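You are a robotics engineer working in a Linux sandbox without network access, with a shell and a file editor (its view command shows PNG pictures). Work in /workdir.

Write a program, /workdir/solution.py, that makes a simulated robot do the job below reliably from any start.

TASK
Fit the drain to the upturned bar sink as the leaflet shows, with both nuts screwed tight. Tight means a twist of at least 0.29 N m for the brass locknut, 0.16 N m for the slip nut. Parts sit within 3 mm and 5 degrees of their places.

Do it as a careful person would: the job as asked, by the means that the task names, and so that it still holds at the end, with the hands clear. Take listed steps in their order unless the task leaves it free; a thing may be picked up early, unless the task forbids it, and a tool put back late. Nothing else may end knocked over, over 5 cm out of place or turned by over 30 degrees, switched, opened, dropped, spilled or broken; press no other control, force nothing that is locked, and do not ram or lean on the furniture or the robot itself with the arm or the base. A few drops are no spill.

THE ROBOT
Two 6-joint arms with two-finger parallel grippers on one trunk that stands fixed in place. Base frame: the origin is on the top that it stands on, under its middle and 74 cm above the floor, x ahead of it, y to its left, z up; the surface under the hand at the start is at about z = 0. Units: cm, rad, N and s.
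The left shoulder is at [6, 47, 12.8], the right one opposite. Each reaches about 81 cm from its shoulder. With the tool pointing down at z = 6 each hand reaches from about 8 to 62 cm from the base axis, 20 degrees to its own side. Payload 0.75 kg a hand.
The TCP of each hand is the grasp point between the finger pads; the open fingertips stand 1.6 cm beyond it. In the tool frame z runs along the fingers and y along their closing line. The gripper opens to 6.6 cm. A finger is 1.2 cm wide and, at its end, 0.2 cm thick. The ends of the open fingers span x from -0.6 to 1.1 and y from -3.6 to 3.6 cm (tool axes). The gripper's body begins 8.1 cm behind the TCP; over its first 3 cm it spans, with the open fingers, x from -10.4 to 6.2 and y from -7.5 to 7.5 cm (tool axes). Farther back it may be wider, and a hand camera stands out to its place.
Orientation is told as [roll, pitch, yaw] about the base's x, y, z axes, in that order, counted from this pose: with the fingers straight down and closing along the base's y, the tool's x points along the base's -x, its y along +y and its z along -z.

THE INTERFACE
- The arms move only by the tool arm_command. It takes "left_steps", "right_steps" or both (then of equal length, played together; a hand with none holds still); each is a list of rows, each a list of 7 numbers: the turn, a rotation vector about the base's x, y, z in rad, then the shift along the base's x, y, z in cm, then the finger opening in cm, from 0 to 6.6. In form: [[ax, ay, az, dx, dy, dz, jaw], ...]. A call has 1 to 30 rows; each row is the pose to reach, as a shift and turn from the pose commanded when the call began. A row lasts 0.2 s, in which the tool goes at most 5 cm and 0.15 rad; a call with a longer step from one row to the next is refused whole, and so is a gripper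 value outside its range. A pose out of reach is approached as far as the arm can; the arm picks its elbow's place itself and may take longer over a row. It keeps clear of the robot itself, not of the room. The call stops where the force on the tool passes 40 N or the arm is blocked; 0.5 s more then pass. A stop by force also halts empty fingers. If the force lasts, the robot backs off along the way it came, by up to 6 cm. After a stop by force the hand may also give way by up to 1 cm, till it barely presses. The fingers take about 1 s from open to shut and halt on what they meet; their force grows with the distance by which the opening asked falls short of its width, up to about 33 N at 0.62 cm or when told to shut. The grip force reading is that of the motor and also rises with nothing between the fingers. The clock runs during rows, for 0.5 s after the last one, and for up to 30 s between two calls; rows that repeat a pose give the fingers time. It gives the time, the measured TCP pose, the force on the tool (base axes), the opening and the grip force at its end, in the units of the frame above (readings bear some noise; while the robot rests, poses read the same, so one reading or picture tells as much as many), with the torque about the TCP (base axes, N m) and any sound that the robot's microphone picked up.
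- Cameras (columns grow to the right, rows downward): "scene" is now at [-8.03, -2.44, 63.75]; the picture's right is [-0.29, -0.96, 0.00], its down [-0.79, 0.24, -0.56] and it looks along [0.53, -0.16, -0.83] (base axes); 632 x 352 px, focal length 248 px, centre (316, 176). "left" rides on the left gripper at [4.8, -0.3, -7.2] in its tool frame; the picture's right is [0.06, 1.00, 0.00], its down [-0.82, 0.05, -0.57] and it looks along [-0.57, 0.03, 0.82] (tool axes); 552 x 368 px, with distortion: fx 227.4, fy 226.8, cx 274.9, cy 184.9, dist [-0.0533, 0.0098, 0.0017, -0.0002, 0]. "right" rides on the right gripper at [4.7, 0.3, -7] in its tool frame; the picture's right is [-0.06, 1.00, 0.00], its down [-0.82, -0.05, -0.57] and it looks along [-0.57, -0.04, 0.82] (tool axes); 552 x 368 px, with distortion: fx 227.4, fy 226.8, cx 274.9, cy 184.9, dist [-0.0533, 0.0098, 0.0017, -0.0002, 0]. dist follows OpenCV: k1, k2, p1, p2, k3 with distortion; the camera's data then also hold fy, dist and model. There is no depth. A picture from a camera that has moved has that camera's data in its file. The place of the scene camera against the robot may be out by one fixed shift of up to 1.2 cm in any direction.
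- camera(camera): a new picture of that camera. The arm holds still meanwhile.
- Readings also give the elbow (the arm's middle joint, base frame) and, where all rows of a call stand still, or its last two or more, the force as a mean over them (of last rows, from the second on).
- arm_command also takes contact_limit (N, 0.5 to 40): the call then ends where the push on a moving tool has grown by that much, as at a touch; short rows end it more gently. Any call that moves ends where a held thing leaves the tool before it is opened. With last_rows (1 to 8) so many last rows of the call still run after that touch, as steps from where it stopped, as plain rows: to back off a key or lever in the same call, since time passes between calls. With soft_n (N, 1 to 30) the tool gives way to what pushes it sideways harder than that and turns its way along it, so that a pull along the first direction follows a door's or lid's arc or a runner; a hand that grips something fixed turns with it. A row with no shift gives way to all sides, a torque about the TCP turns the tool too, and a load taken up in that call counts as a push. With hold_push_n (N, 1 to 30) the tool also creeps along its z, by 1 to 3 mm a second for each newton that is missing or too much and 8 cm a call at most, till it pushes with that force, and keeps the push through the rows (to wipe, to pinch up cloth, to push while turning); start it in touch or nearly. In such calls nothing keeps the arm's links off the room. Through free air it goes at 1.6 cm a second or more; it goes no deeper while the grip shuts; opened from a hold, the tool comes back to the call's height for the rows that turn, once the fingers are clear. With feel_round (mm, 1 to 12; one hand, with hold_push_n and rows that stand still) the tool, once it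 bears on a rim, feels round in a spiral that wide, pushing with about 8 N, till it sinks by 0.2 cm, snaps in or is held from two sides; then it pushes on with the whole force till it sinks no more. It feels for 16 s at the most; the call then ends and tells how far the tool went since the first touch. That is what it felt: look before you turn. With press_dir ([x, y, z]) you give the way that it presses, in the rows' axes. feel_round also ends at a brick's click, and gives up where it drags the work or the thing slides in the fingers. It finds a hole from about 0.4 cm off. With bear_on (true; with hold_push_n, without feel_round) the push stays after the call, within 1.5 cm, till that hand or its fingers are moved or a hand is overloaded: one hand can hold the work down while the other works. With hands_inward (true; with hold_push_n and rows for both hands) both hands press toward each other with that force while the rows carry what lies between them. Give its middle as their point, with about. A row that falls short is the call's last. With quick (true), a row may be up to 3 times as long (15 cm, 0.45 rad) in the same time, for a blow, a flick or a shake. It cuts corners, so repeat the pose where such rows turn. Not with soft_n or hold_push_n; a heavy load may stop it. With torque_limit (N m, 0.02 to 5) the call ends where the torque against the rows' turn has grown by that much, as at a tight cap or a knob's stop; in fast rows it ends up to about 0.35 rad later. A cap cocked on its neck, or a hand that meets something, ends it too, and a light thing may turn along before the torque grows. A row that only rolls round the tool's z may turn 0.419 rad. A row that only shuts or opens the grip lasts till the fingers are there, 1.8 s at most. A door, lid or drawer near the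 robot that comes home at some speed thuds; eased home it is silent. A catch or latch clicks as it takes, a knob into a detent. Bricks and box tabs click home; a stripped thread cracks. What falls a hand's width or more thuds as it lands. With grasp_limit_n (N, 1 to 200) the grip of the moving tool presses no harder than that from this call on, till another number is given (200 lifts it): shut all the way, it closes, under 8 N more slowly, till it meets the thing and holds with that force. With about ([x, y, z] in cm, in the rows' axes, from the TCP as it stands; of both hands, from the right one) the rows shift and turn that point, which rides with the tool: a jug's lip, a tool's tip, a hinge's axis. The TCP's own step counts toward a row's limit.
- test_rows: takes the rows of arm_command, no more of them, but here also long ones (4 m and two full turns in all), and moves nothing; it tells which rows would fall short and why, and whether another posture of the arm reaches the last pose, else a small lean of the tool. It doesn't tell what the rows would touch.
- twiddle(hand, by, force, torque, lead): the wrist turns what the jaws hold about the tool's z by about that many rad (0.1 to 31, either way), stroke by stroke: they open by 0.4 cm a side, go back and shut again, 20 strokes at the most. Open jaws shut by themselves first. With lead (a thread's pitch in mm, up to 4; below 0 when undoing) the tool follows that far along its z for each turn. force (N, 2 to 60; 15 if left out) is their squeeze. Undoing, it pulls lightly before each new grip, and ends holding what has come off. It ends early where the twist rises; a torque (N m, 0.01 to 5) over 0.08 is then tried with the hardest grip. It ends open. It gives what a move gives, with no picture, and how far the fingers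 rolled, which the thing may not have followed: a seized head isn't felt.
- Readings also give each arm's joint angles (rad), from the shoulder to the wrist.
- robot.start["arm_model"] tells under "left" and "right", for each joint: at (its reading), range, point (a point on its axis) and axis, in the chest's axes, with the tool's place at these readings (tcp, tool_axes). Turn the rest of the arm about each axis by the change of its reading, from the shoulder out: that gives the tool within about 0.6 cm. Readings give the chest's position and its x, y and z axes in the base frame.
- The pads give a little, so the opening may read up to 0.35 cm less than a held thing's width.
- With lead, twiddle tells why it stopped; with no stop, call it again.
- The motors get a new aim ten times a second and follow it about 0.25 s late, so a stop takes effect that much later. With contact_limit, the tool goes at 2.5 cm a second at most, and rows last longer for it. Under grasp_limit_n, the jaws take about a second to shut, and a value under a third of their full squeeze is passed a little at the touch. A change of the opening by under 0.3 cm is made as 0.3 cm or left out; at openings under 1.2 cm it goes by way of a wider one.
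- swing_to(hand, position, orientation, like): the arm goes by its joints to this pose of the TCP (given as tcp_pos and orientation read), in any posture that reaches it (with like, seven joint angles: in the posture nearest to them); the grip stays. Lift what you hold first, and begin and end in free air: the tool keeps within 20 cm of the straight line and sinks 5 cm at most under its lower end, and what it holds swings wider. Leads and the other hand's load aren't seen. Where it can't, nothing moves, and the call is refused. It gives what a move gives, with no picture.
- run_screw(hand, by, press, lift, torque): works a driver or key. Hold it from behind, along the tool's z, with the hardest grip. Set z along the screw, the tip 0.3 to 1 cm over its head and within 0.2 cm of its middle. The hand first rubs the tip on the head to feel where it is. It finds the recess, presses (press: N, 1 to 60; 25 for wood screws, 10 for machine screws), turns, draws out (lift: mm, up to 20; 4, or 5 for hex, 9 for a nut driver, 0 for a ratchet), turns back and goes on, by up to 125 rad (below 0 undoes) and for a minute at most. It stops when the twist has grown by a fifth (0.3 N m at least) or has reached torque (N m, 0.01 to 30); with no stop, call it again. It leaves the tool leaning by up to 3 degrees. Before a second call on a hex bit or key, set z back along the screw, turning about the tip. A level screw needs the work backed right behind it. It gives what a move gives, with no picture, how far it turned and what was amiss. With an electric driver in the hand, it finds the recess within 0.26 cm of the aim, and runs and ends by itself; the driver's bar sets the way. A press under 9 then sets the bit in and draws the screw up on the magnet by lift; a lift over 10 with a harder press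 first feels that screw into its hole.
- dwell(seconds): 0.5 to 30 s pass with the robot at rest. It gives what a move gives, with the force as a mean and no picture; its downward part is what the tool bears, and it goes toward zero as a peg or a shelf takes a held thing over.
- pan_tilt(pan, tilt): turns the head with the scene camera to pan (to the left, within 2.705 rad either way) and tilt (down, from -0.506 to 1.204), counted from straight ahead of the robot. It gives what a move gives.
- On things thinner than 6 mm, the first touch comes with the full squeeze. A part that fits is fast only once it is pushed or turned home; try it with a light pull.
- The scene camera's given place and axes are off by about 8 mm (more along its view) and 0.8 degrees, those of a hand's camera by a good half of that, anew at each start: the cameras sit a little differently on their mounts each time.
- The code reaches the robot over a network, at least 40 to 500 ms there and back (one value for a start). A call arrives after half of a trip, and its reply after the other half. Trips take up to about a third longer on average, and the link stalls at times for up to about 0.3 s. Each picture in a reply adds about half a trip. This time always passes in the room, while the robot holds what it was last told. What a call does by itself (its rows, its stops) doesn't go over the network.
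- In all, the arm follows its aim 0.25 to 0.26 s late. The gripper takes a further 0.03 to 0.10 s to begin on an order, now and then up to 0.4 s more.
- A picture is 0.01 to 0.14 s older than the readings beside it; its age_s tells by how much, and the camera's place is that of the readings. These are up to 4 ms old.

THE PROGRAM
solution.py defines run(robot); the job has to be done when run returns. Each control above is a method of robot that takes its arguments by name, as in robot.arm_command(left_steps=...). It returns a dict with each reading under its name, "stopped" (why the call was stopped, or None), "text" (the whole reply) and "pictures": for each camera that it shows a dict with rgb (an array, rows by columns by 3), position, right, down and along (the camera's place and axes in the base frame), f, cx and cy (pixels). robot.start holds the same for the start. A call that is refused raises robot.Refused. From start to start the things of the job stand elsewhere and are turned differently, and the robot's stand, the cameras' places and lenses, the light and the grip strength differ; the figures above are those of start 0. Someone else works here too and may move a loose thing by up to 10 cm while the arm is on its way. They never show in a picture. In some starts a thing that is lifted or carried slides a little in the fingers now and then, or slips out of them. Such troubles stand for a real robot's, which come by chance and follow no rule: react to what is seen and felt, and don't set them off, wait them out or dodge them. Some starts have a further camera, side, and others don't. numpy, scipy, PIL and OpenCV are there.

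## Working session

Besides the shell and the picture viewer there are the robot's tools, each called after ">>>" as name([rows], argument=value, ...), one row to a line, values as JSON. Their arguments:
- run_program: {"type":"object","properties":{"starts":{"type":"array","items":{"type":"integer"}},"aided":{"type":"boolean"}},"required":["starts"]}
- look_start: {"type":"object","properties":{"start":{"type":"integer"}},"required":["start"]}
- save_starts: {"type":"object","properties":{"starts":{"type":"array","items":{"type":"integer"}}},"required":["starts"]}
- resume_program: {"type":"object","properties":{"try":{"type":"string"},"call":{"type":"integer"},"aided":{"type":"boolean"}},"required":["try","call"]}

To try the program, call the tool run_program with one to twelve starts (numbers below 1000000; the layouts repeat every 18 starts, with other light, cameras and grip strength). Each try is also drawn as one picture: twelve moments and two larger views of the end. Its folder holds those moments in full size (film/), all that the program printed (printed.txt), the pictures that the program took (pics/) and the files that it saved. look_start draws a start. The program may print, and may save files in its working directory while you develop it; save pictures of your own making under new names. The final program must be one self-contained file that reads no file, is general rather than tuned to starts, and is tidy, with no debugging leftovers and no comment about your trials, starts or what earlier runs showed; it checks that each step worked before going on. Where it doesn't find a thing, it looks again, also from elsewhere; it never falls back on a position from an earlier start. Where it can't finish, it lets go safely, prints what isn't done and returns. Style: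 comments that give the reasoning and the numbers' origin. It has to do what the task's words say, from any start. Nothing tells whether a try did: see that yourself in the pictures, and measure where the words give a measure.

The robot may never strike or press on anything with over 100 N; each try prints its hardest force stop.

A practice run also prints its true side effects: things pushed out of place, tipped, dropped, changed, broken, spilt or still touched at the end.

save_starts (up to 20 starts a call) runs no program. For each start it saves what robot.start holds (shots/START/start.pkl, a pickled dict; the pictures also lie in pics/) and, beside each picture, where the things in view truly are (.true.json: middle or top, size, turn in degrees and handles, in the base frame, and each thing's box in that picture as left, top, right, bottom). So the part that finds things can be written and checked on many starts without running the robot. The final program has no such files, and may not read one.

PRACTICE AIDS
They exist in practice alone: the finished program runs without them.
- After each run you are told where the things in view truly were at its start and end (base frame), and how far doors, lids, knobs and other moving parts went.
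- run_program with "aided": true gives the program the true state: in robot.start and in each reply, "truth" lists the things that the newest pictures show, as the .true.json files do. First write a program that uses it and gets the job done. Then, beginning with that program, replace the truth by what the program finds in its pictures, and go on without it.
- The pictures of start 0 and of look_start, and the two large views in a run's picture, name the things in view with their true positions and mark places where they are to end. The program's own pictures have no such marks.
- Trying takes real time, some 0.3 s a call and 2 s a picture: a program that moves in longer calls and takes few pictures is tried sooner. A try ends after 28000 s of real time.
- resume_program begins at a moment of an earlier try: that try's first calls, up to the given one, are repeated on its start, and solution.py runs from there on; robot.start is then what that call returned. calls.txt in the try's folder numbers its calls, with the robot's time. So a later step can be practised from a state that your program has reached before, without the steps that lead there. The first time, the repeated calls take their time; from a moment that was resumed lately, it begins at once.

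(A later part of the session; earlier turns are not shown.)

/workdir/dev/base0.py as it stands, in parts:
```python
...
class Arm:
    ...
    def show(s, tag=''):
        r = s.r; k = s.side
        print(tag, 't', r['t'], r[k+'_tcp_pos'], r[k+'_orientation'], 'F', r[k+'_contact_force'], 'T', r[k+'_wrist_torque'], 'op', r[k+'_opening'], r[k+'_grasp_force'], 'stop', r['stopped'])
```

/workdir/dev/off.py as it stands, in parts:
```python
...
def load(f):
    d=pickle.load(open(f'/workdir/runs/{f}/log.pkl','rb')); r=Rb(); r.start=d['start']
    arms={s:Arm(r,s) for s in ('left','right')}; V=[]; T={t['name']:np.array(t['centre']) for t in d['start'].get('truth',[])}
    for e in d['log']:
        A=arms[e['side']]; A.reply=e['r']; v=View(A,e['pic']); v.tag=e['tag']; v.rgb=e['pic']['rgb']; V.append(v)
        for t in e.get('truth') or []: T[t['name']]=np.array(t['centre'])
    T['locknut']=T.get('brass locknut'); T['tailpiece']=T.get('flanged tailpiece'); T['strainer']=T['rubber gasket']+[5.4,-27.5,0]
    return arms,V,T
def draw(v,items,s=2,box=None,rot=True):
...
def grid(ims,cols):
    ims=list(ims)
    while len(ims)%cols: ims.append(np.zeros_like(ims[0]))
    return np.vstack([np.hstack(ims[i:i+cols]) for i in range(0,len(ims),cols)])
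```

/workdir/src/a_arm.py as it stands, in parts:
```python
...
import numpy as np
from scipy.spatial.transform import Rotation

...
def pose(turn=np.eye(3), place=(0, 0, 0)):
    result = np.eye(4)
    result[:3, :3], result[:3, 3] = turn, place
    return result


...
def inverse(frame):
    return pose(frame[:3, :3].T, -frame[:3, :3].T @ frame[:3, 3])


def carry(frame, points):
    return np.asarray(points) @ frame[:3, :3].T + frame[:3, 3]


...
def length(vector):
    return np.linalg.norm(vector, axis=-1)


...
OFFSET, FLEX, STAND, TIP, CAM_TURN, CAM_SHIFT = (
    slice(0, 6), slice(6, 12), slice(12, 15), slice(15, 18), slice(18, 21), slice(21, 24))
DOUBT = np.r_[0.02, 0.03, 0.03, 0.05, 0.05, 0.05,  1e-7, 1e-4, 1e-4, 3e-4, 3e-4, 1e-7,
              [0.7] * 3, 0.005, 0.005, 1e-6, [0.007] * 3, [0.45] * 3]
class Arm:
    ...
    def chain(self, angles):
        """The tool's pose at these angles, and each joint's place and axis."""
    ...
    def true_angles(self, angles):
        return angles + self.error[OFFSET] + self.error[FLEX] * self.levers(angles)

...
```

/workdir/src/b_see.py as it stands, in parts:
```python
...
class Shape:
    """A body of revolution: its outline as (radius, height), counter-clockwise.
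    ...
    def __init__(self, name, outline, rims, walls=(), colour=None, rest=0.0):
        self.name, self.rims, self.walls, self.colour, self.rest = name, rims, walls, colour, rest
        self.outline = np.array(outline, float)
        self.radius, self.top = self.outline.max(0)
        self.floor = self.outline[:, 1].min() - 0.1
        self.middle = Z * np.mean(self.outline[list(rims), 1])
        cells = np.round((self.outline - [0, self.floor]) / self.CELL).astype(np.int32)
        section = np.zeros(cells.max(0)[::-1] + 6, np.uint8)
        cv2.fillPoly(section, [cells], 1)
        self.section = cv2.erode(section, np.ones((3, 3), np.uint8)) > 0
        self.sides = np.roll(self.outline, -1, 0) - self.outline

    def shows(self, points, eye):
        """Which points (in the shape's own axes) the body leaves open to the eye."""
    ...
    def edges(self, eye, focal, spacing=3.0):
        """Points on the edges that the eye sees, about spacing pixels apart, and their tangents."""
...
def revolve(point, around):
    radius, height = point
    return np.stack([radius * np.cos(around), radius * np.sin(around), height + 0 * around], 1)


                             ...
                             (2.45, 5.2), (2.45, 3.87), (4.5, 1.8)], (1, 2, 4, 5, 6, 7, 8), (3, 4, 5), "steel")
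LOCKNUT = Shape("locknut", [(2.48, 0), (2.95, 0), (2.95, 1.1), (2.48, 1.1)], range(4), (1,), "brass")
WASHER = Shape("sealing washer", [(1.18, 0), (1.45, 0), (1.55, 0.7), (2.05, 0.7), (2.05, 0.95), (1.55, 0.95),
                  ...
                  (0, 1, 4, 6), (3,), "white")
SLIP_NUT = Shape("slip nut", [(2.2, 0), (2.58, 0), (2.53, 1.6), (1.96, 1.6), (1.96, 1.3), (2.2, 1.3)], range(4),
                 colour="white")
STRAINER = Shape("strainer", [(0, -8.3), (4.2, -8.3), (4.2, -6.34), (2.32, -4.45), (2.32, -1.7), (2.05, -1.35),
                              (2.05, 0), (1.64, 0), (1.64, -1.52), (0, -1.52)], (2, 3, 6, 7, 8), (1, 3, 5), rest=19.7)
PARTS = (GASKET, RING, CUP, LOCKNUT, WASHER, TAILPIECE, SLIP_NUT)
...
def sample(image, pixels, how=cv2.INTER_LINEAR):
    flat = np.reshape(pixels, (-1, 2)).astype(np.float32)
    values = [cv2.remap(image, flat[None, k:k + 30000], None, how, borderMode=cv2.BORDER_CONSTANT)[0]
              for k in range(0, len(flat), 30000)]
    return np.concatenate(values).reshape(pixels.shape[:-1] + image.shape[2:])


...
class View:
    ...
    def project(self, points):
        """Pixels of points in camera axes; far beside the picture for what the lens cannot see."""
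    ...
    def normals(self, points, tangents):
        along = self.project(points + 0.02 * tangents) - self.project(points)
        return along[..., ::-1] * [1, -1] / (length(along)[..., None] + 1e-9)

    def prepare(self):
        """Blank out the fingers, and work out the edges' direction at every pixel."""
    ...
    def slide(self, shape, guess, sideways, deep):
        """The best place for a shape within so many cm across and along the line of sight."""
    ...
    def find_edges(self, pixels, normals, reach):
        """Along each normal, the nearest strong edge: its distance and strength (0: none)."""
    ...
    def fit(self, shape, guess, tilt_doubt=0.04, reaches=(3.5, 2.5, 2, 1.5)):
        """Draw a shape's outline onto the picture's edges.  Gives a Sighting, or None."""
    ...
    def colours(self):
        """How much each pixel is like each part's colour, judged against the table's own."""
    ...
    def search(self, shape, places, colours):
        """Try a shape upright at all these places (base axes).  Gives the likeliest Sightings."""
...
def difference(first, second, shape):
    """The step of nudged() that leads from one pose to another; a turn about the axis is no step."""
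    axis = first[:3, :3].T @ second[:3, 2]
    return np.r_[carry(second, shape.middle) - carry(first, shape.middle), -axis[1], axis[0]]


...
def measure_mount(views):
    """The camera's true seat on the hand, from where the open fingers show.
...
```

```bash
cd /workdir; cat > src/c_world.py <<'EOF'


# --------------------------------------------------------------------- world

# How much of an arm's error changes from picture to picture: the joints buzz by an encoder step.
JITTER = np.r_[[6e-4] * 6, [0] * 12, [7e-4] * 3, [0.015] * 3]


class Mark:
    """A shape that stands upright at one place, for as long as nobody moves it."""

    def __init__(self, shape, place):
        self.shape = shape
        self.place = np.r_[place[:2], shape.rest]
        self.first = self.place.copy()
        self.doubt = np.array([10, 10, 0.5 if shape is STRAINER else 0.02])

    @property
    def frame(self):
        return pose(place=self.place)


class World:
    """All sightings, and the arms' errors and the marks' places that explain them best."""

    def __init__(self, arms):
        self.arms, self.views, self.marks = arms, [], []
        self.start = {arm: np.zeros(len(DOUBT)) for arm in arms}
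        self.doubt = {arm: np.diag(DOUBT**2) for arm in arms}
        self.adjust()

    def seat_camera(self, views):
        arm = views[0].arm
        mount = slice(CAM_TURN.start, CAM_SHIFT.stop)
        self.start[arm][mount], self.doubt[arm][mount, mount] = measure_mount(views)
        arm.error[mount] = self.start[arm][mount]

    def add(self, shape, place):
        self.marks.append(Mark(shape, place))
        return self.marks[-1]

    def motions(self, view):
        """How each of the arm's errors turns and shifts the camera, in base axes."""
        arm, stand = view.arm, view.arm.stand()
        tool, places, axes = arm.chain(arm.true_angles(view.angles))
        tool, places, axes = stand @ tool, carry(stand, places), axes @ stand[:3, :3].T
        camera, own = tool @ arm.mount, tool[:3, :3].T
        turns, shifts = np.zeros((2, len(DOUBT), 3))
        turns[OFFSET], shifts[OFFSET] = axes, np.cross(places, axes)
        levers = arm.levers(view.angles)[:, None]
        turns[FLEX], shifts[FLEX] = levers * turns[OFFSET], levers * shifts[OFFSET]
        shifts[STAND] = np.eye(3)
        turns[TIP], shifts[TIP] = np.eye(3), np.cross(places[0], np.eye(3))
        turns[CAM_TURN], shifts[CAM_TURN] = own, np.cross(camera[:3, 3], own)
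        shifts[CAM_SHIFT] = own
        return camera, turns, shifts

    def slopes(self, view, motions, mark, frame):
        """How a sighting's five numbers change with all the unknowns, and with one picture's jitter."""
        camera, turns, shifts = motions
        tilts = np.cross(Z, turns) @ camera[:3, :3] @ frame[:3, :3]
        own = np.c_[-(np.cross(turns, mark.place + mark.shape.middle) + shifts) @ camera[:3, :3],
                    -tilts[:, 1], tilts[:, 0]].T
        whole = np.zeros((5, len(self.arms) * len(DOUBT) + 3 * len(self.marks)))
        first = self.arms.index(view.arm) * len(DOUBT)
        whole[:, first:first + len(DOUBT)] = own
        first = len(self.arms) * len(DOUBT) + 3 * self.marks.index(mark)
        whole[:3, first:first + 3] = camera[:3, :3].T
        return whole, own * JITTER

    def adjust(self, leniencies=(12, 12)):
        """Least squares; a sighting counts half once its squared error is that many variances."""
        for leniency in leniencies:
            firmness = np.linalg.inv(block_diag(*[self.doubt[arm] for arm in self.arms],
                                                *[np.diag(mark.doubt**2) for mark in self.marks]))
            pull = firmness @ np.concatenate([arm.error - self.start[arm] for arm in self.arms]
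                                             + [mark.place - mark.first for mark in self.marks])
            for view in self.views:
                if not view.sightings:
                    continue
                motions = self.motions(view)
                misses, slopes, jitters, spreads = [], [], [], []
                for mark, sighting in view.sightings.items():
                    miss = difference(sighting.frame, inverse(motions[0]) @ mark.frame, mark.shape)
                    slope, jitter = self.slopes(view, motions, mark, sighting.frame)
                    spread = sighting.spread + jitter @ jitter.T
                    sighting.strain = miss @ np.linalg.solve(spread, miss)
                    misses.append(miss), slopes.append(slope), jitters.append(jitter)
                    spreads.append(sighting.spread + spread * sighting.strain / leniency)
                slopes, jitters = np.vstack(slopes), np.vstack(jitters)
                weighted = np.linalg.solve(block_diag(*spreads) + jitters @ jitters.T, slopes)
                firmness += slopes.T @ weighted
                pull += weighted.T @ np.concatenate(misses)
            self.spread = np.linalg.inv(firmness)
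            steps = np.split(-self.spread @ pull, np.cumsum([len(DOUBT)] * len(self.arms)))
            for arm, step in zip(self.arms, steps):
                arm.error += step
            for mark, step in zip(self.marks, steps[-1].reshape(-1, 3)):
                mark.place += step

    def sight(self, view, mark, shape=None):
        """Find a mark in a picture, round about where it should show.  Gives a Sighting, or None."""
        shape = shape or mark.shape
        motions = self.motions(view)
        guess = inverse(motions[0]) @ mark.frame
        middle = carry(guess, shape.middle)
        if length(middle) > 65 or middle[2] < 0.5 * length(middle):
            return None
        slope, jitter = self.slopes(view, motions, mark, guess)
        spread = slope @ self.spread @ slope.T + jitter @ jitter.T
        reach = min(2.5 * np.sqrt(np.linalg.eigvalsh(spread[:3, :3])[-1]), 2.5)
        start = view.slide(shape, guess, reach, reach)[0] if reach > length(middle) / view.focal[0] else guess
        sighting = view.fit(shape, start, 0.02 + np.sqrt(spread[3, 3] + spread[4, 4]))
        if sighting is None or sighting.quality < shape.least_quality:
            return None
        miss = difference(sighting.frame, guess, shape)
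        return sighting if miss @ np.linalg.solve(spread + sighting.spread, miss) < 40 else None
EOF
sed -i 's/^from scipy.spatial.transform import Rotation/from scipy.linalg import block_diag\nfrom scipy.spatial.transform import Rotation/' src/a_arm.py
python3 - <<'EOF'
s=open('/workdir/src/b_see.py').read()
s=s.replace("        self.sides = np.roll(self.outline, -1, 0) - self.outline\n","        self.sides = np.roll(self.outline, -1, 0) - self.outline\n        self.least_quality = 0.62 if colour else 0.45\n")
open('/workdir/src/b_see.py','w').write(s)
EOF
cat >> dev/off.py <<'EOF'
def places(shape):
    if shape is STRAINER: g=np.mgrid[12:48:.3,-24:24:.3]
    else: g=np.mgrid[-8:66:.5,-66:66:.5]
    return np.c_[g.reshape(2,-1).T,np.full(g[0].size,shape.rest)]
def solve(f):
    arms,V,T=load(f); W=World(list(arms.values())); W.views=V; M={}
    for A in arms.values(): W.seat_camera([v for v in V if v.arm is A and v.opening>6.5][:4])
    for sh in PARTS+(STRAINER,):
        if T.get(sh.name) is not None: M[sh]=W.add(sh,T[sh.name])
    for v in V:
        v.prepare(); col=v.colours()
        for sh in M:
            P=places(sh); P=P[length(P[:,:2]-T[sh.name][:2])<5]
            for s in v.search(sh,P,col)[:1]:
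                if s.merit>(0.3 if sh.colour else 0.1): v.sightings[M[sh]]=s
    W.adjust((1e4,1e3,100,30,12,12))
    for k in range(2):
        for v in V: v.sightings={m:s for m in W.marks for s in [W.sight(v,m)] if s}
        W.adjust((30,12,12))
    return W,V,T,M
EOF
cat > dev/t6.py <<'EOF'
exec(open('/workdir/dev/off.py').read())
ims=[]
for f in sys.argv[1:]:
    t0=time.time(); W,V,T,M=solve(f); print(f,time.time()-t0)
    for A in W.arms: print(A.side,np.degrees(A.error[OFFSET]),A.error[FLEX]*1e3,A.error[STAND],np.degrees(A.error[TIP]),A.error[18:]-W.start[A][18:])
    for m in W.marks:
        S=[v.sightings[m] for v in V if m in v.sightings]
        print(m.shape.name,m.place,m.place[:2]-T[m.shape.name][:2],len(S),' '.join('%d/%d'%(s.quality*100,s.strain) for s in S))
    for v in V:
        if v.tag.startswith('str'): ims.append(draw(v,[(STRAINER,inverse(v.camera)@M[STRAINER].frame)],s=4,box=400))
cv2.imwrite('/workdir/tmp/m.png',grid(ims[:16],4))
EOF
python3 dev/t6.py 008_start1 008_start8
```

```text
008_start1 9.71981954574585
left [ 0.085  0.329 -0.057  0.194  0.169  1.888] [ 0.     0.008  0.037  0.002  0.147 -0.   ] [0.012 0.06  0.041] [-0.031 -0.224  0.   ] [-0.    -0.002 -0.     0.047 -0.006 -0.022]
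right [-0.037 -0.075  0.164  0.391 -0.645 -4.009] [ 0.    -0.031  0.008 -0.035 -0.055 -0.   ] [-0.012 -0.063  0.002] [ 0.24  0.26 -0.  ] [-0.001 -0.001 -0.001  0.019 -0.012 -0.003]
rubber gasket [16.964 27.515  1.581] [-0.036  0.015] 6 100/1 86/0 90/0 77/0 92/0 80/0
friction ring [31.97  27.585  1.616] [-0.03   0.085] 10 99/0 98/0 98/0 96/0 91/1 86/0 96/0 96/0 95/0 89/0
pressure cup [ 40.901 -19.554  -0.004] [0.001 0.046] 12 97/0 85/0 81/0 88/2 69/0 89/1 64/0 78/1 89/1 86/0 90/1 89/0
locknut [ 23.311 -27.366  -0.007] [0.011 0.134] 6 85/0 78/0 78/0 62/23 75/4 75/0
sealing washer [ 11.882 -21.926   0.005] [-0.018  0.074] 4 70/1 97/0 79/0 79/0
tailpiece [ 45.173 -35.65    0.008] [-0.027  0.05 ] 7 96/0 93/0 100/0 96/0 95/0 95/0 95/0
slip nut [24.378 45.424  0.001] [-0.022  0.124] 4 100/0 78/1 87/0 93/0
strainer [22.462  0.074 19.762] [0.062 0.074] 13 67/4 58/2 65/5 55/16 50/9 64/19 56/5 60/5 64/16 72/7 67/30 48/8 55/32
008_start8 8.439070224761963
left [ 0.344  0.291 -0.099  0.294  0.852  1.452] [ 0.     0.01   0.028  0.023  0.02  -0.   ] [-0.031  0.192 -0.144] [-0.091 -0.326  0.   ] [ 0.    -0.007 -0.     0.058  0.001 -0.006]
right [-0.505 -0.249 -0.194  3.276 -0.649  5.416] [ 0.     0.024  0.006 -0.138 -0.102 -0.   ] [ 0.031 -0.206 -0.215] [ 0.142  0.054 -0.   ] [-0.001 -0.004 -0.001  0.028 -0.011  0.002]
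rubber gasket [21.816 27.795  1.577] [-0.184  0.295] 10 94/2 96/2 90/2 72/1 94/0 91/0 88/0 80/0 96/1 79/0
friction ring [36.793 27.938  1.617] [-0.207  0.438] 11 96/0 99/1 96/0 96/0 80/10 96/0 94/0 95/0 94/0 97/1 62/0
pressure cup [ 39.366 -32.811  -0.011] [0.266 0.389] 8 82/1 90/0 84/1 88/0 82/0 88/1 95/1 85/0
locknut [  8.186 -32.542  -0.004] [0.186 0.258] 4 88/0 93/0 83/1 76/4
sealing washer [  2.24  -15.727   0.01 ] [0.04  0.173] 5 76/0 83/0 84/0 87/0 83/0
tailpiece [ 40.18  -19.026   0.009] [0.08  0.374] 11 66/0 74/0 73/0 100/0 67/0 78/0 100/0 94/0 89/0 100/0 100/1
slip nut [32.997 49.259  0.002] [-0.303  0.459] 5 85/0 65/0 81/0 69/0 86/0
strainer [27.465  0.364 19.657] [0.065 0.364] 15 51/14 63/8 68/5 55/13 58/23 61/21 72/0 63/9 67/3 71/3 72/6 65/3 52/11 61/9 59/30
```

View /workdir/tmp/m.png

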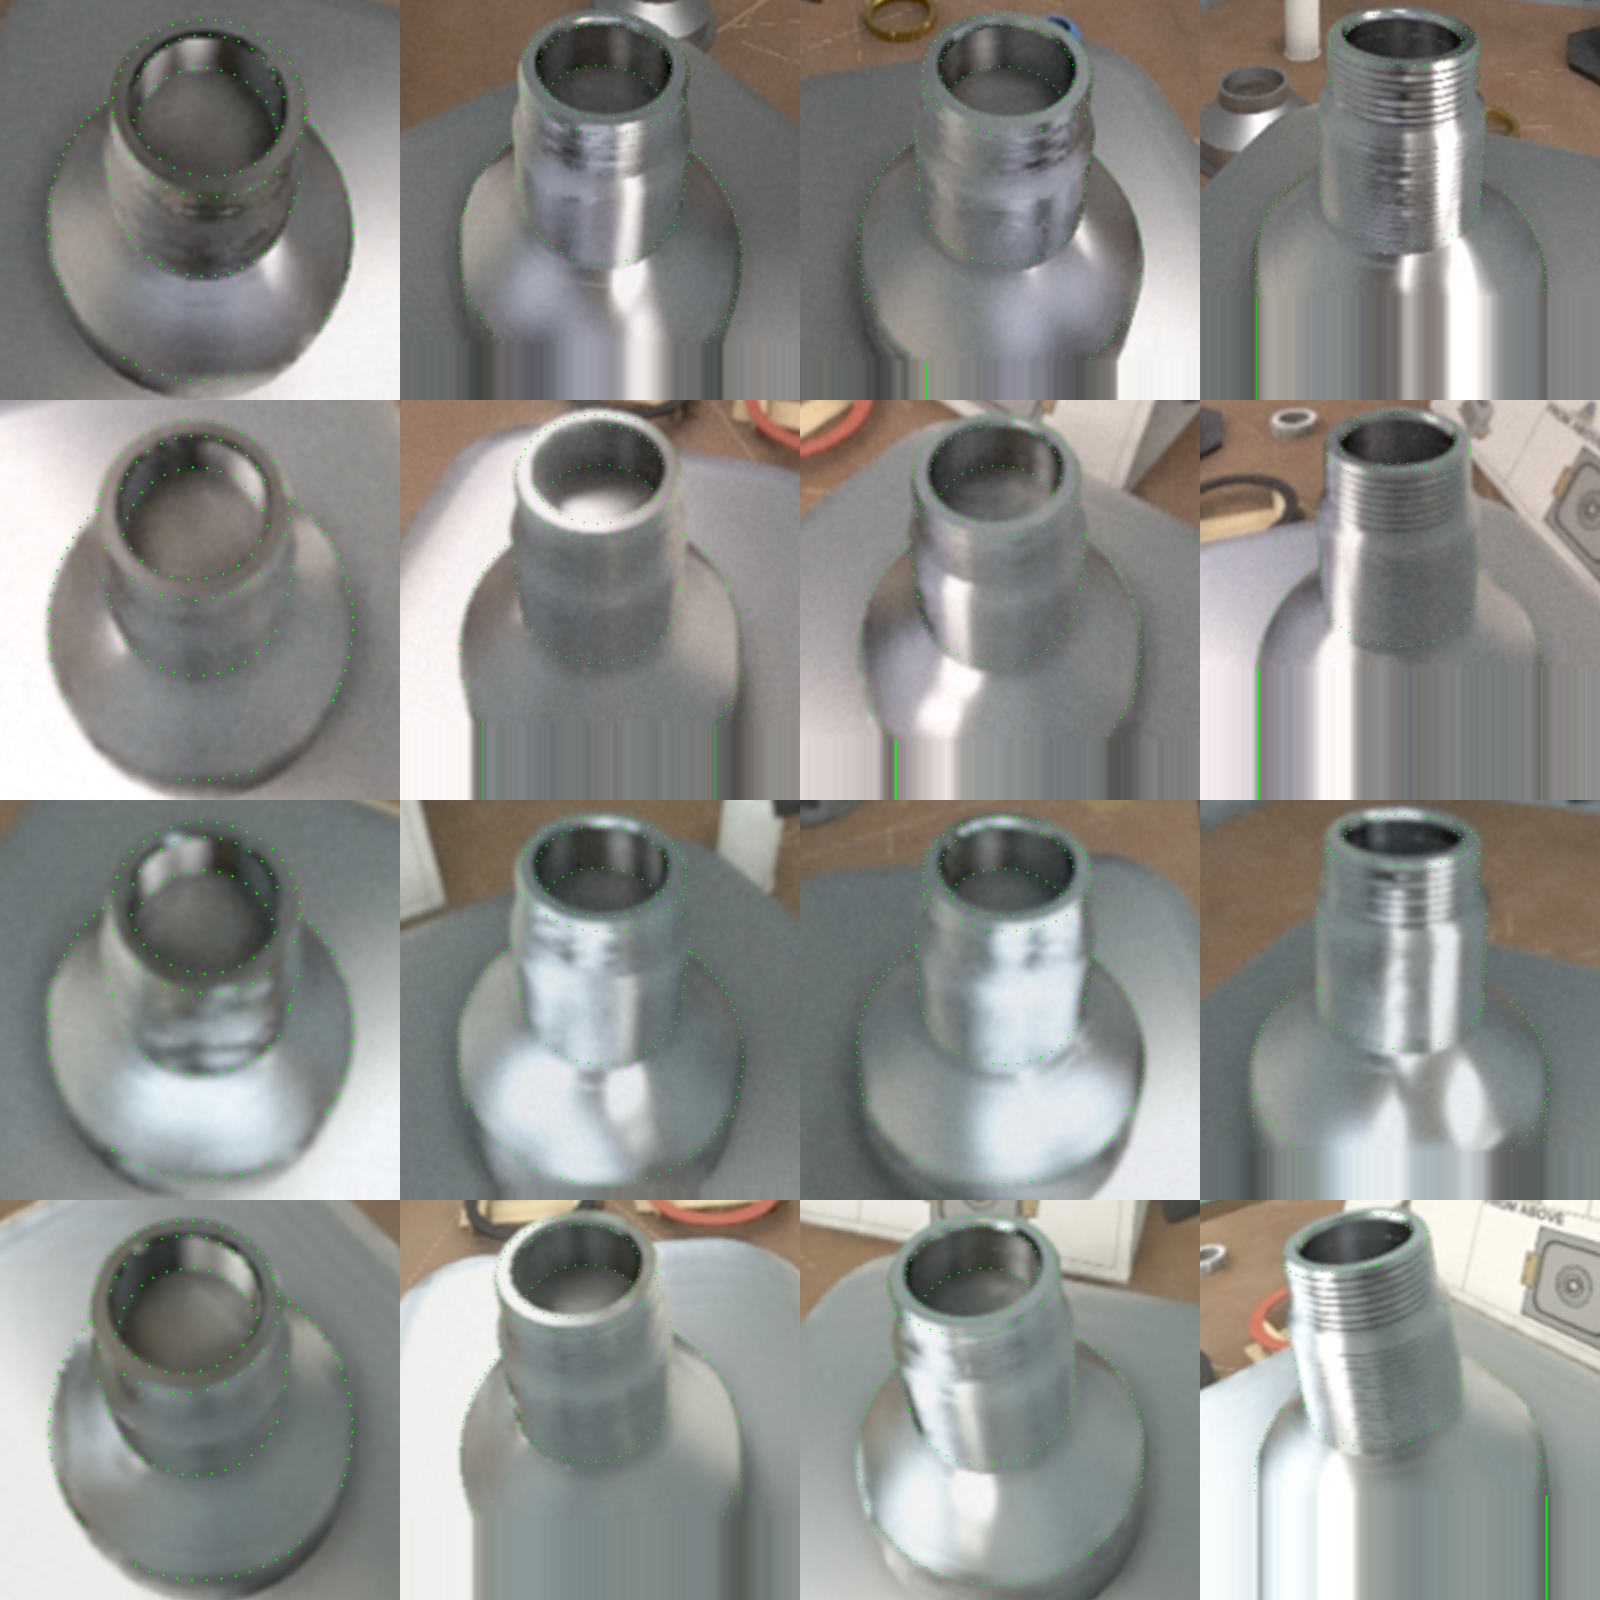

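```bash
cd /workdir; python3 - <<'EOF'
import pickle
L=pickle.load(open('runs/004_start5/log.pkl','rb'))
if isinstance(L,list):
    pickle.dump(L,open('runs/004_start5/log0.pkl','wb'))
    pickle.dump(dict(log=L,start=pickle.load(open('shots/5/start.pkl','rb'))),open('runs/004_start5/log.pkl','wb'))
print(L[0].keys() if isinstance(L,list) else L.keys())
EOF
cat > dev/t7.py <<'EOF'
exec(open('/workdir/dev/off.py').read())
# tomographic picture of each outline
acc={}
for f in sys.argv[1:]:
    W,V,T,M=solve(f)
    for sh,m in M.items():
        rr=np.arange(sh.outline[:,0].min()-0.3 if sh is not STRAINER else 1.2,sh.radius+0.35,0.025); zz=np.arange(sh.floor-0.25,sh.top+0.35,0.025)
        a=acc.setdefault(sh,[np.zeros((len(zz),len(rr))),np.zeros((len(zz),len(rr))),rr,zz,0])
        for v in V:
            if m not in v.sightings: continue
            fr=inverse(v.camera)@m.frame; d=length(carry(fr,sh.middle))
            if sh is not STRAINER: fr=v.sightings[m].frame
            if d>(24 if sh is STRAINER else 33): continue
            a[4]+=1; eye=inverse(fr)[:3,3]
            gx,gy=(cv2.Sobel(v.image,cv2.CV_32F,*w)/8 for w in ((1,0),(0,1)))
            R,Zz=np.meshgrid(rr,zz)
            for ph in np.arange(36)*np.pi/18:
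                P=revolve((R.ravel(),Zz.ravel()),np.full(R.size,ph)); Pc=carry(fr,P); uv=v.project(Pc)
                n=v.normals(Pc,fr[:3,:3]@[-np.sin(ph),np.cos(ph),0])
                g=length(sample(gx,uv)*n[:,:1]+sample(gy,uv)*n[:,1:])
                Ps=P.reshape(R.shape+(3,))[::4,::4]; w_=(eye-Ps)/length(eye-Ps)[...,None]
                vis=sh.shows((Ps+0.3*w_).reshape(-1,3),eye).reshape(Ps.shape[:2]).astype(np.float32)
                vis=np.repeat(np.repeat(vis,4,0),4,1)[:R.shape[0],:R.shape[1]]*sample(v.free,uv).reshape(R.shape)
                a[0]+=vis*np.sqrt(g).reshape(R.shape)/d; a[1]+=vis/d
ims=[]
for sh,(A,B,rr,zz,n) in acc.items():
    if not n: continue
    I=A/(B+0.02*B.max()); I=np.clip(I/I.max(),0,1); s=4
    im=cv2.applyColorMap((cv2.resize(I,None,fx=s,fy=s,interpolation=cv2.INTER_LINEAR)*255).astype(np.uint8),cv2.COLORMAP_INFERNO)
    px=lambda o:np.round(((np.array(o)-[rr[0],zz[0]])/0.025+.5)*s).astype(np.int32)
    cv2.polylines(im,[px(sh.outline)],True,(0,255,0),1)
    im=np.ascontiguousarray(im[::-1]); cv2.putText(im,'%s %d'%(sh.name[:5],n),(2,12),0,0.45,(255,255,255),1); ims.append(im)
H=1500; cv=np.zeros((H,1900,3),np.uint8); x=y=0; wmax=0
for im in sorted(ims,key=lambda i:-i.shape[0]):
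    if y+im.shape[0]>H: x+=wmax+5; y=0; wmax=0
    cv[y:y+im.shape[0],x:x+im.shape[1]]=im; y+=im.shape[0]+5; wmax=max(wmax,im.shape[1])
cv2.imwrite('/workdir/tmp/m.png',cv[:,:x+wmax])
EOF
time python3 dev/t7.py 008_start1 008_start8 005_start1 005_start14 004_start5
```

```text
dict_keys(['tag', 'side', 'pic', 'truth', 'r'])
real	3m0.725s
user	2m58.115s
sys	0m2.280s
```

View /workdir/tmp/m.png

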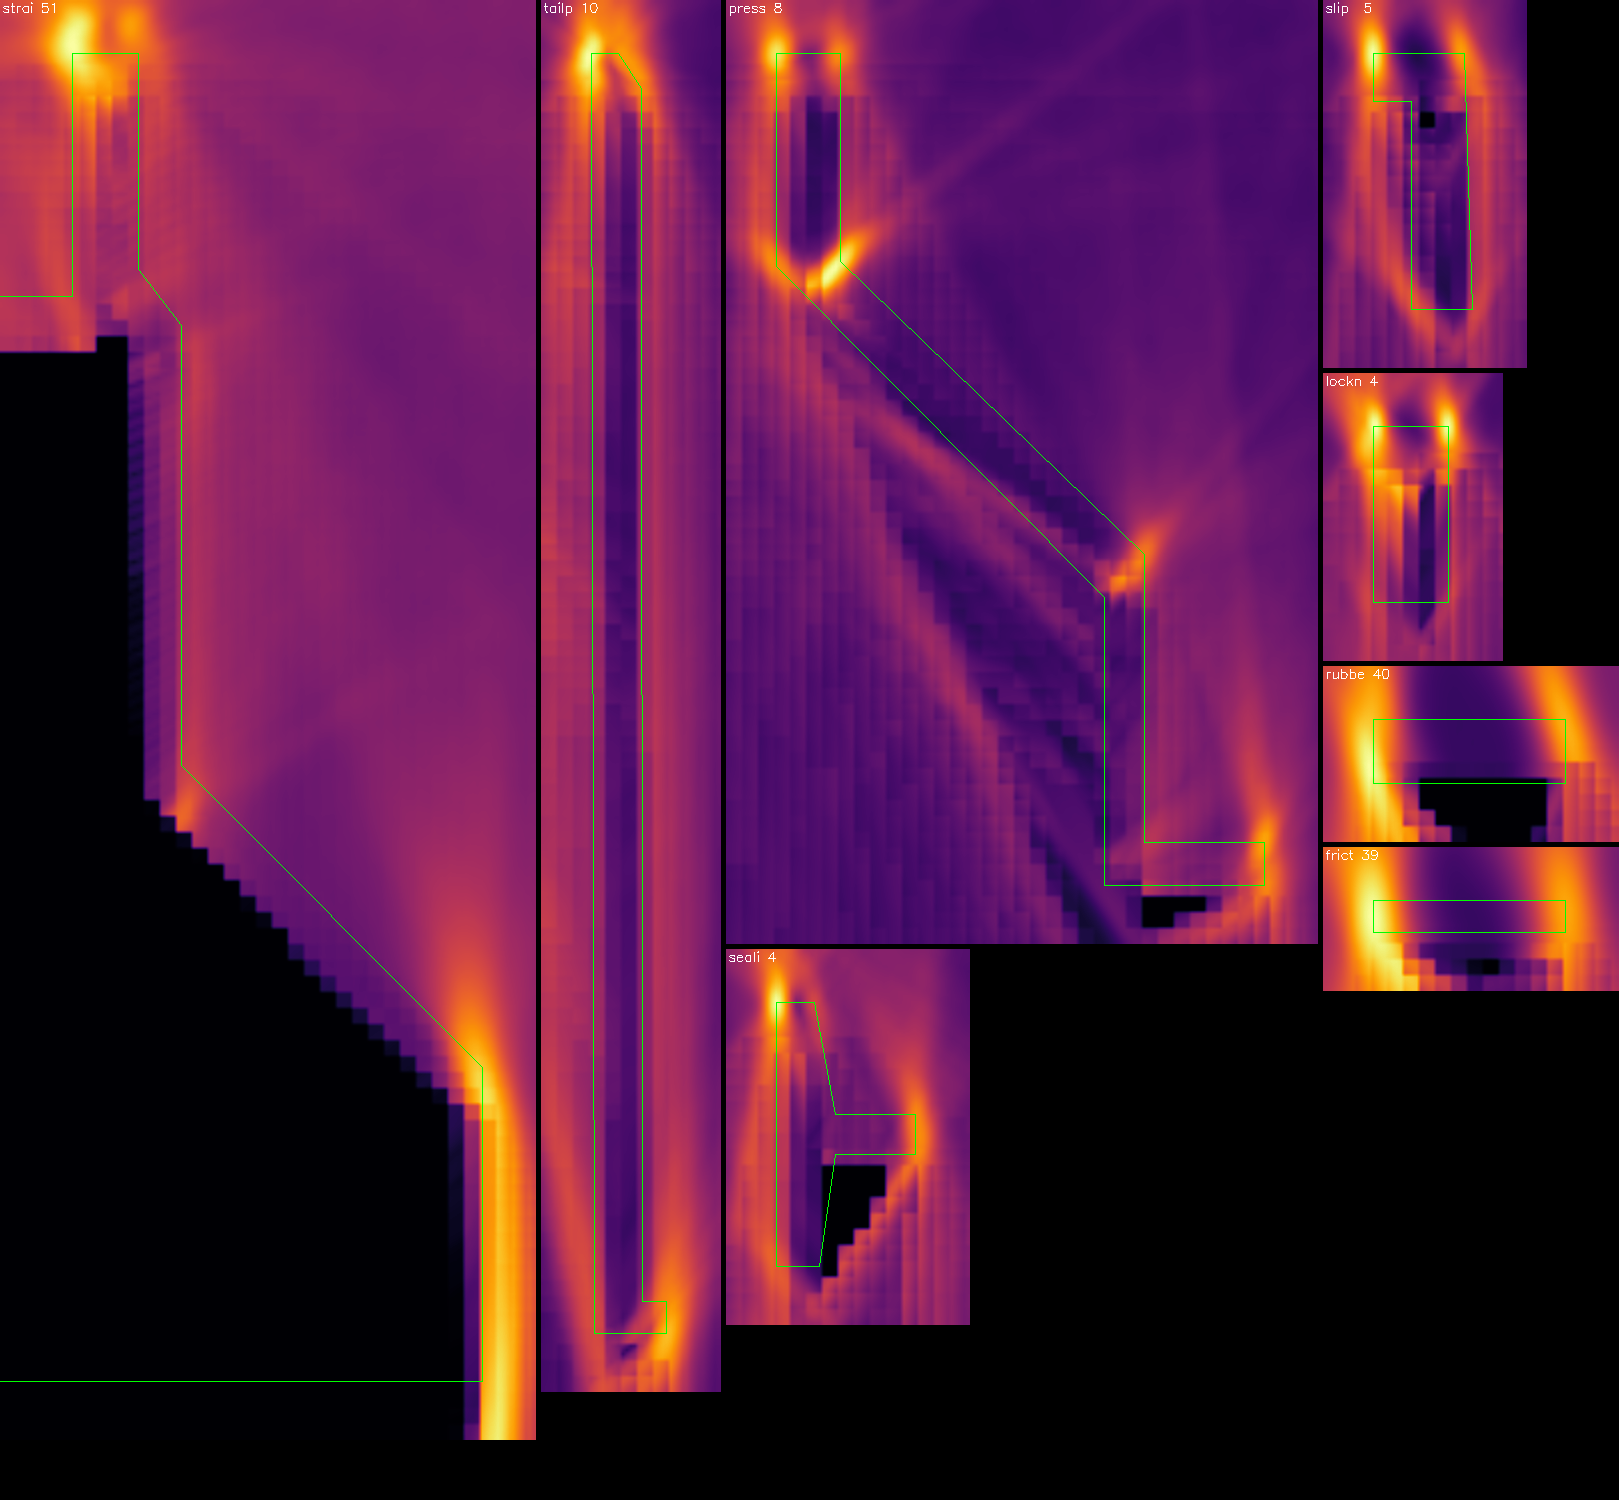

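```bash
cd /workdir; python3 - <<'EOF'
s=open('/workdir/src/b_see.py').read()
a=s.index('STRAINER = Shape('); b=s.index('PARTS = ')
s=s[:a]+'''STRAINER = Shape("strainer", [(0, -8.45), (4.3, -8.45), (4.3, -6.7), (2.38, -4.85), (2.39, -1.85), (2.15, -1.55),
                              (2.15, -0.15), (2.0, 0), (1.65, 0), (1.65, -1.7), (0, -1.7)],
                 (2, 3, 7, 8), (1, 3, 5), rest=19.85)
'''+s[b:]
open('/workdir/src/b_see.py','w').write(s)
s=open('/workdir/dev/t7.py').read()
s=s.replace("    for sh,m in M.items():\n","    print(f,M[STRAINER].place,' '.join('%d/%d'%(s.quality*100,s.strain) for v in V for m,s in v.sightings.items() if m.shape is STRAINER))\n    for sh,m in [(STRAINER,M[STRAINER])]:\n").replace("24 if sh","20 if sh")
s=s.replace("I=np.clip(I/I.max(),0,1)","I=np.clip((I/I.max()-0.3)/0.6,0,1)")
open('/workdir/dev/t8.py','w').write(s)
EOF
time python3 dev/t8.py 008_start1 008_start8 005_start1 005_start14 004_start5
```

```text
008_start1 [22.453  0.04  19.901] 87/3 68/10 73/6 62/7 68/14 69/22 64/3 75/9 71/11 79/15 73/5 64/4 60/8
008_start8 [27.522  0.393 19.912] 59/25 75/0 72/37 72/7 66/6 63/23 61/5 86/4 76/10 82/5 60/11 79/8 68/12 56/2 63/14 66/16
005_start1 [22.382 -0.016 19.943] 64/12 69/22 75/6 58/3 68/0 69/8 72/5 61/4 50/8 73/5 54/7 70/8 90/7 79/13 81/20 65/3 59/2 78/25 74/7 83/8 77/17 65/16 75/3 70/1 67/4 78/18 81/3 79/18 70/1 81/1
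005_start14 [26.971 -0.047 19.938] 77/19 73/21 76/13 73/5 75/1 77/2 89/1 68/9 71/9 52/5 85/6 89/29 67/26 63/21 73/4 73/19 83/9 80/10 73/8 77/5 77/3 81/1 75/1 61/8 82/13 85/22 65/3 65/4
004_start5 [27.334 -4.921 19.888] 61/5 86/8 82/18 82/1 83/5
real	2m18.611s
user	2m16.026s
sys	0m2.364s
```

View /workdir/tmp/m.png

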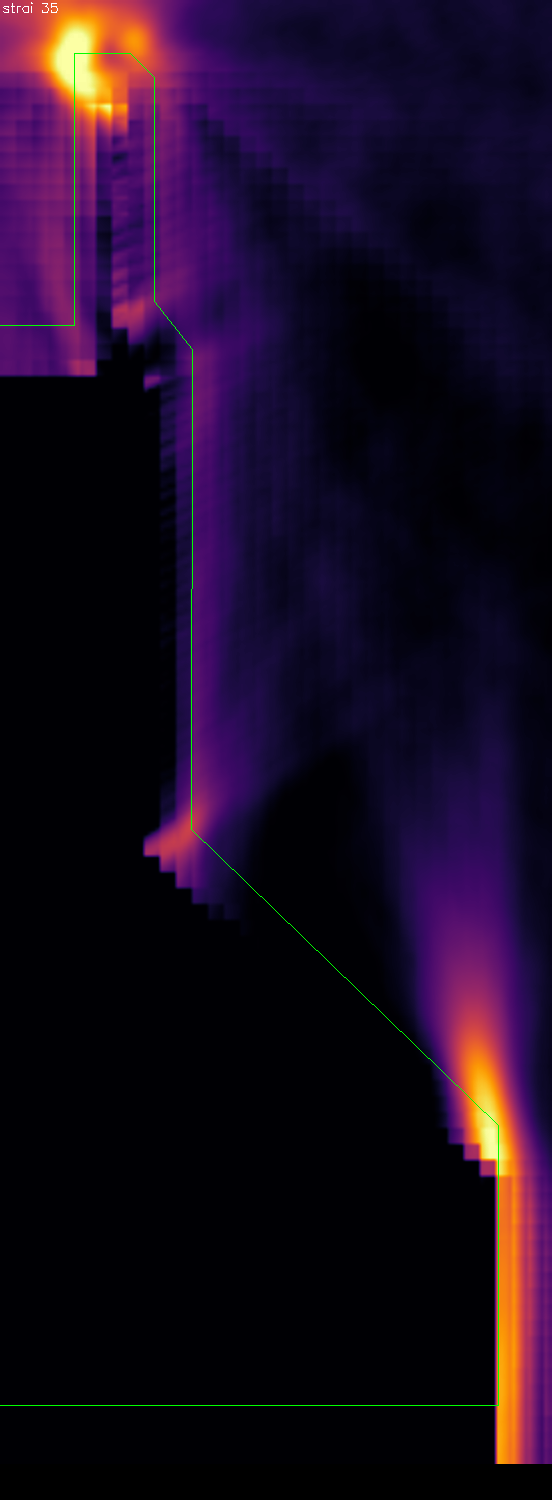

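```bash
cd /workdir; cat > dev/t9.py <<'EOF'
exec(open('/workdir/dev/off.py').read())
import os
FS='008_start1 008_start8 005_start1 005_start14 004_start5'.split()
def reshape(sh,o,rims=None,walls=None):
    sh.__init__(sh.name,o,rims or sh.rims,sh.walls if walls is None else walls,sh.colour,sh.rest)
reshape(STRAINER,[(0,-8.5),(4.32,-8.5),(4.3,-7.0),(4.15,-6.65),(2.4,-4.93),(2.41,-1.9),(2.17,-1.6),(2.17,-0.2),(2.03,0),(1.65,0),(1.65,-1.8),(0,-1.8)],(2,3,4,8,9),(1,4,6)); STRAINER.rest=20.0
S=[solve(f) for f in FS]
def label(sh,P,Tn):
    rz=np.c_[length(P[:,:2]),P[:,2]]; out=[]
    for p,t in zip(rz,Tn):
        if abs(t[2])<1e-6: k=length(sh.outline-p).argmin(); out.append((k,k,0))
        else:
            best=min(sh.walls,key=lambda k:abs(np.cross(np.r_[sh.sides[k],0],np.r_[p-sh.outline[k],0])[2])/length(sh.sides[k]))
            out.append((best,best+1,length(p-sh.outline[best])/length(sh.sides[best])))
    return np.array(out)
for it in range(5):
  for sh in (STRAINER,)+PARTS:
    rows=[];ms=[];ws=[];lab=[]
    for W,V,T,M in S:
        if sh not in M: continue
        m=M[sh]
        for v in V:
            if m not in v.sightings: continue
            fr=inverse(v.camera)@m.frame
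            d=length(carry(fr,sh.middle))
            if d>(26 if sh is STRAINER else 34): continue
            eye=inverse(fr)[:3,3]; P,Tn=sh.edges(eye,227,3); Pc=carry(fr,P); uv=v.project(Pc); n=v.normals(Pc,Tn@fr[:3,:3].T)
            ok=sample(v.free,uv)>.99; P,Tn,uv,n=P[ok],Tn[ok],uv[ok],n[ok]
            dist,st=v.find_edges(uv,n,2.5); L=label(sh,P,Tn); rad=P*[1,1,0]/length(P[:,:2])[:,None]
            dr=((v.project(carry(fr,P+1e-3*rad))-uv)*n).sum(1)/1e-3; dz=((v.project(carry(fr,P+1e-3*Z))-uv)*n).sum(1)/1e-3
            J=np.zeros((len(P),2*len(sh.outline))); i=np.arange(len(P)); a=L[:,0].astype(int); b=L[:,1].astype(int)
            J[i,2*a]+=dr*(1-L[:,2]); J[i,2*a+1]+=dz*(1-L[:,2]); J[i,2*b]+=dr*L[:,2]; J[i,2*b+1]+=dz*L[:,2]
            rows.append(J); ms.append(dist*np.sign(dr)); ws.append(np.minimum(st/10,1)); rows[-1]=J*np.sign(dr)[:,None]
            lab.append(np.c_[a,b,(rad@eye[:3])/length(eye[:2])>0])
    J,mm,w,lab=np.vstack(rows),np.concatenate(ms),np.concatenate(ws),np.vstack(lab); x=np.zeros(J.shape[1])
    for _ in range(6):
        r=mm-J@x; ww=w/(1+(r/0.6)**2); x=np.linalg.solve(J.T@(J*ww[:,None])+np.eye(len(x))/0.03**2,J.T@(ww*mm))
    print(it,sh.name,len(rows),np.round(sh.outline+x.reshape(-1,2),2).tolist())
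    if sh is STRAINER:
        if it==4:
            for key in np.unique(lab,axis=0):
                k=(lab==key).all(1); print('  ',key,k.sum(),'w %.2f med %.2f mad %.2f'%(w[k].mean(),np.median(r[k&(w>0)]),np.median(np.abs(r[k&(w>0)]))))
        o=sh.outline+x.reshape(-1,2); o[[0,-1],0]=0; reshape(sh,o)
  for W,V,T,M in S:
    for v in V:
        s=W.sight(v,M[STRAINER]); v.sightings.pop(M[STRAINER],None)
        if s: v.sightings[M[STRAINER]]=s
    W.adjust((12,12)); print(M[STRAINER].place,' '.join('%d/%d'%(s.quality*100,s.strain) for v in V for m,s in v.sightings.items() if m.shape is STRAINER))
EOF
time python3 dev/t9.py | tail -42
```

```text
[27.481  0.339 20.001] 70/1 70/7 75/0 73/2 74/18 72/4 93/1 74/2 82/3 97/2 84/0 85/3 80/0 80/2 71/0
[22.411 -0.014 19.986] 83/0 74/1 71/0 86/0 67/2 84/0 79/0 59/0 80/0 69/0 75/0 87/2 85/2 85/0 72/1 62/0 86/1 77/0 78/1 76/3 77/2 84/0 78/3 69/2 59/39 83/3 83/4 83/0 87/1
[27.041 -0.064 19.987] 75/7 75/16 85/0 92/0 85/0 91/1 89/0 87/0 73/38 85/5 77/0 68/17 76/1 86/3 85/7 85/10 82/1 81/1 83/2 87/1 80/1 81/8 83/2 88/6 78/0 68/1
[27.266 -4.96  19.999] 81/1 87/1 82/0 90/0 74/2
3 strainer 52 [[0.0, -8.5], [4.27, -8.5], [4.23, -6.97], [4.16, -6.59], [2.32, -4.91], [2.35, -1.9], [2.1, -1.6], [2.09, -0.2], [2.01, -0.03], [1.66, -0.04], [1.65, -1.8], [0.0, -1.8]]
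3 rubber gasket 41 [[4.41, 0.05], [5.59, 0.01], [5.59, 0.4], [4.41, 0.37]]
3 friction ring 41 [[4.43, 0.02], [5.6, 0.03], [5.6, 0.19], [4.42, 0.17]]
3 pressure cup 9 [[4.5, 0.0], [5.49, -0.0], [5.5, 0.27], [4.73, 0.27], [4.75, 2.08], [2.86, 3.89], [2.85, 5.16], [2.46, 5.17], [2.46, 3.86], [4.5, 1.8]]
3 locknut 7 [[2.49, -0.02], [2.94, -0.0], [2.95, 1.11], [2.5, 1.1]]
3 sealing washer 4 [[1.2, 0.0], [1.45, 0.0], [1.55, 0.7], [2.03, 0.68], [2.05, 0.96], [1.55, 0.95], [1.42, 1.66], [1.19, 1.66]]
3 tailpiece 12 [[1.61, 0.0], [2.05, 0.04], [2.05, 0.2], [1.94, 0.2], [1.88, 7.76], [1.75, 8.0], [1.58, 7.95]]
3 slip nut 7 [[2.21, 0.03], [2.6, 0.0], [2.51, 1.6], [1.96, 1.6], [1.96, 1.3], [2.2, 1.3]]
[22.437  0.048 19.992] 83/1 75/0 89/1 73/0 76/0 74/7 78/0 78/0 83/1 81/3 77/0 69/0 68/0
[27.479  0.345 19.991] 66/2 68/7 72/0 72/2 73/18 71/4 94/1 71/2 81/2 95/2 82/0 73/0 79/0 78/2 67/5
[22.419 -0.019 19.986] 82/0 77/0 75/1 83/0 71/2 85/0 78/0 67/0 80/0 57/1 74/0 87/1 83/2 88/0 71/0 63/0 82/1 78/0 82/1 78/2 76/3 82/0 75/3 68/2 59/40 81/3 81/3 83/0 83/1
[27.056 -0.07  19.988] 76/5 75/15 87/0 91/0 81/0 90/1 90/0 85/0 68/41 87/6 76/0 70/16 76/0 87/3 82/8 86/11 81/1 81/2 83/2 87/1 79/1 75/9 77/1 87/6 76/0 62/4
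[27.253 -4.967 20.015] 78/3 87/1 85/1 90/1 83/5
4 strainer 52 [[0.0, -8.5], [4.26, -8.5], [4.23, -6.96], [4.16, -6.58], [2.32, -4.91], [2.35, -1.9], [2.1, -1.6], [2.09, -0.2], [2.01, -0.03], [1.66, -0.04], [1.65, -1.8], [0.0, -1.8]]
   [1 2 1] 282 w 0.89 med -0.04 mad 0.77
   [2 2 0] 11 w 0.94 med 0.07 mad 0.23
   [2 2 1] 639 w 0.90 med -0.07 mad 0.55
   [3 3 0] 1199 w 0.84 med -0.01 mad 0.39
   [3 3 1] 206 w 0.64 med -0.06 mad 0.49
   [4 4 1] 1132 w 0.69 med 0.05 mad 0.56
   [4 5 1] 758 w 0.76 med -0.03 mad 0.54
   [6 7 1] 324 w 0.81 med -0.01 mad 0.51
   [8 8 0] 870 w 0.84 med -0.02 mad 0.35
   [8 8 1] 1 w 1.00 med -0.45 mad 0.45
   [9 9 0] 677 w 1.00 med -0.10 mad 0.52
   [9 9 1] 940 w 0.92 med 0.02 mad 0.47
4 rubber gasket 41 [[4.41, 0.05], [5.59, 0.0], [5.59, 0.4], [4.41, 0.37]]
4 friction ring 41 [[4.43, 0.02], [5.6, 0.03], [5.6, 0.19], [4.42, 0.17]]
4 pressure cup 9 [[4.5, 0.0], [5.49, -0.0], [5.5, 0.27], [4.73, 0.27], [4.75, 2.08], [2.86, 3.89], [2.85, 5.17], [2.46, 5.17], [2.46, 3.86], [4.5, 1.8]]
4 locknut 7 [[2.49, -0.02], [2.94, -0.0], [2.95, 1.1], [2.5, 1.1]]
4 sealing washer 4 [[1.2, 0.0], [1.45, 0.0], [1.55, 0.7], [2.03, 0.68], [2.05, 0.96], [1.55, 0.95], [1.42, 1.66], [1.19, 1.66]]
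4 tailpiece 12 [[1.61, 0.0], [2.05, 0.04], [2.05, 0.2], [1.94, 0.2], [1.88, 7.76], [1.75, 8.0], [1.58, 7.94]]
4 slip nut 7 [[2.21, 0.03], [2.6, 0.0], [2.51, 1.6], [1.96, 1.6], [1.96, 1.3], [2.2, 1.3]]
[22.433  0.046 19.99 ] 84/1 75/0 88/1 74/0 77/0 75/7 79/0 78/0 84/1 81/3 78/0 68/0 69/0
[27.469  0.344 19.994] 67/1 67/6 72/0 72/2 72/17 71/4 96/1 76/2 78/2 95/3 80/0 72/0 79/0 79/3 67/0
[22.423 -0.019 19.986] 82/0 77/0 74/1 85/0 69/2 85/0 79/0 67/0 80/0 60/1 72/0 86/1 84/2 86/0 69/0 63/0 81/1 76/0 81/1 76/2 75/3 82/0 77/3 66/2 57/40 82/3 81/4 84/0 83/1
[27.065 -0.069 19.99 ] 77/6 75/13 91/0 91/0 84/0 92/0 85/0 85/0 72/41 86/6 77/0 69/15 78/0 87/3 80/8 85/11 84/1 81/3 83/1 88/1 78/1 61/32 76/1 83/17 78/0 67/3
[27.25  -4.972 20.021] 78/2 86/0 86/2 90/0 78/1
real	1m28.356s
user	1m25.799s
sys	0m2.760s
```

```bash
cd /workdir; python3 - <<'EOF'
s=open('/workdir/src/b_see.py').read()
a=s.index('STRAINER = Shape('); b=s.index('PARTS = ')
s=s[:a]+'''STRAINER = Shape("strainer", [(0, -8.5), (4.25, -8.5), (4.23, -6.94), (4.16, -6.55), (2.32, -4.88), (2.35, -1.87),
                              (2.1, -1.57), (2.09, -0.17), (2.01, 0), (1.66, 0), (1.65, -1.77), (0, -1.77)],
                 (2, 3, 4, 8, 9), (1, 4, 6), rest=19.96)
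'''+s[b:]
s=s.replace("[(2.48, 0), (2.95, 0), (2.95, 1.1), (2.48, 1.1)]","[(2.5, 0), (2.95, 0), (2.95, 1.1), (2.5, 1.1)]").replace("[(2.2, 0), (2.58, 0), (2.53, 1.6)","[(2.2, 0), (2.6, 0), (2.51, 1.6)")
open('/workdir/src/b_see.py','w').write(s)
EOF
cat > dev/t10.py <<'EOF'
exec(open('/workdir/dev/off.py').read())
W,V,T,M=solve('008_start8'); S=M[STRAINER].place; print(S)
def rect(v,z,c,h=24,s=10):
    g=np.mgrid[h:-h:-1/s,h:-h:-1/s]; P=np.dstack([g[0]+c[0],g[1]+c[1],np.full(g[0].shape,z)])
    im=sample(v.rgb.astype(np.float32),v.project(carry(inverse(v.camera),P)))
    im=np.ascontiguousarray(np.clip(255*(im[:,:,::-1]/255)**.7,0,255).astype(np.uint8))
    for k in range(-20,21,5):
        for j in range(-20,21,5): cv2.drawMarker(im,(int((h-j)*s),int((h-k)*s)),(0,255,0) if (j or k) else (0,0,255),cv2.MARKER_CROSS,7,1)
    return im
ims=[rect(V[i],z,c) for i,z,c in ((2,0.5,S),(13,0.5,S),(15,0.5,S),(4,0.5,S),(6,11.5,S),(18,11.5,S),(2,1.0,[30,27.5]),(12,1.5,[6,-47]),(1,1.5,[6,47]),(14,0,[0,0]),(3,0,[50,25]),(11,0,[55,-45]))]
cv2.imwrite('/workdir/tmp/m.png',grid(ims,4))
EOF
python3 dev/t10.py
```

```text
[27.469  0.337 19.967]
```

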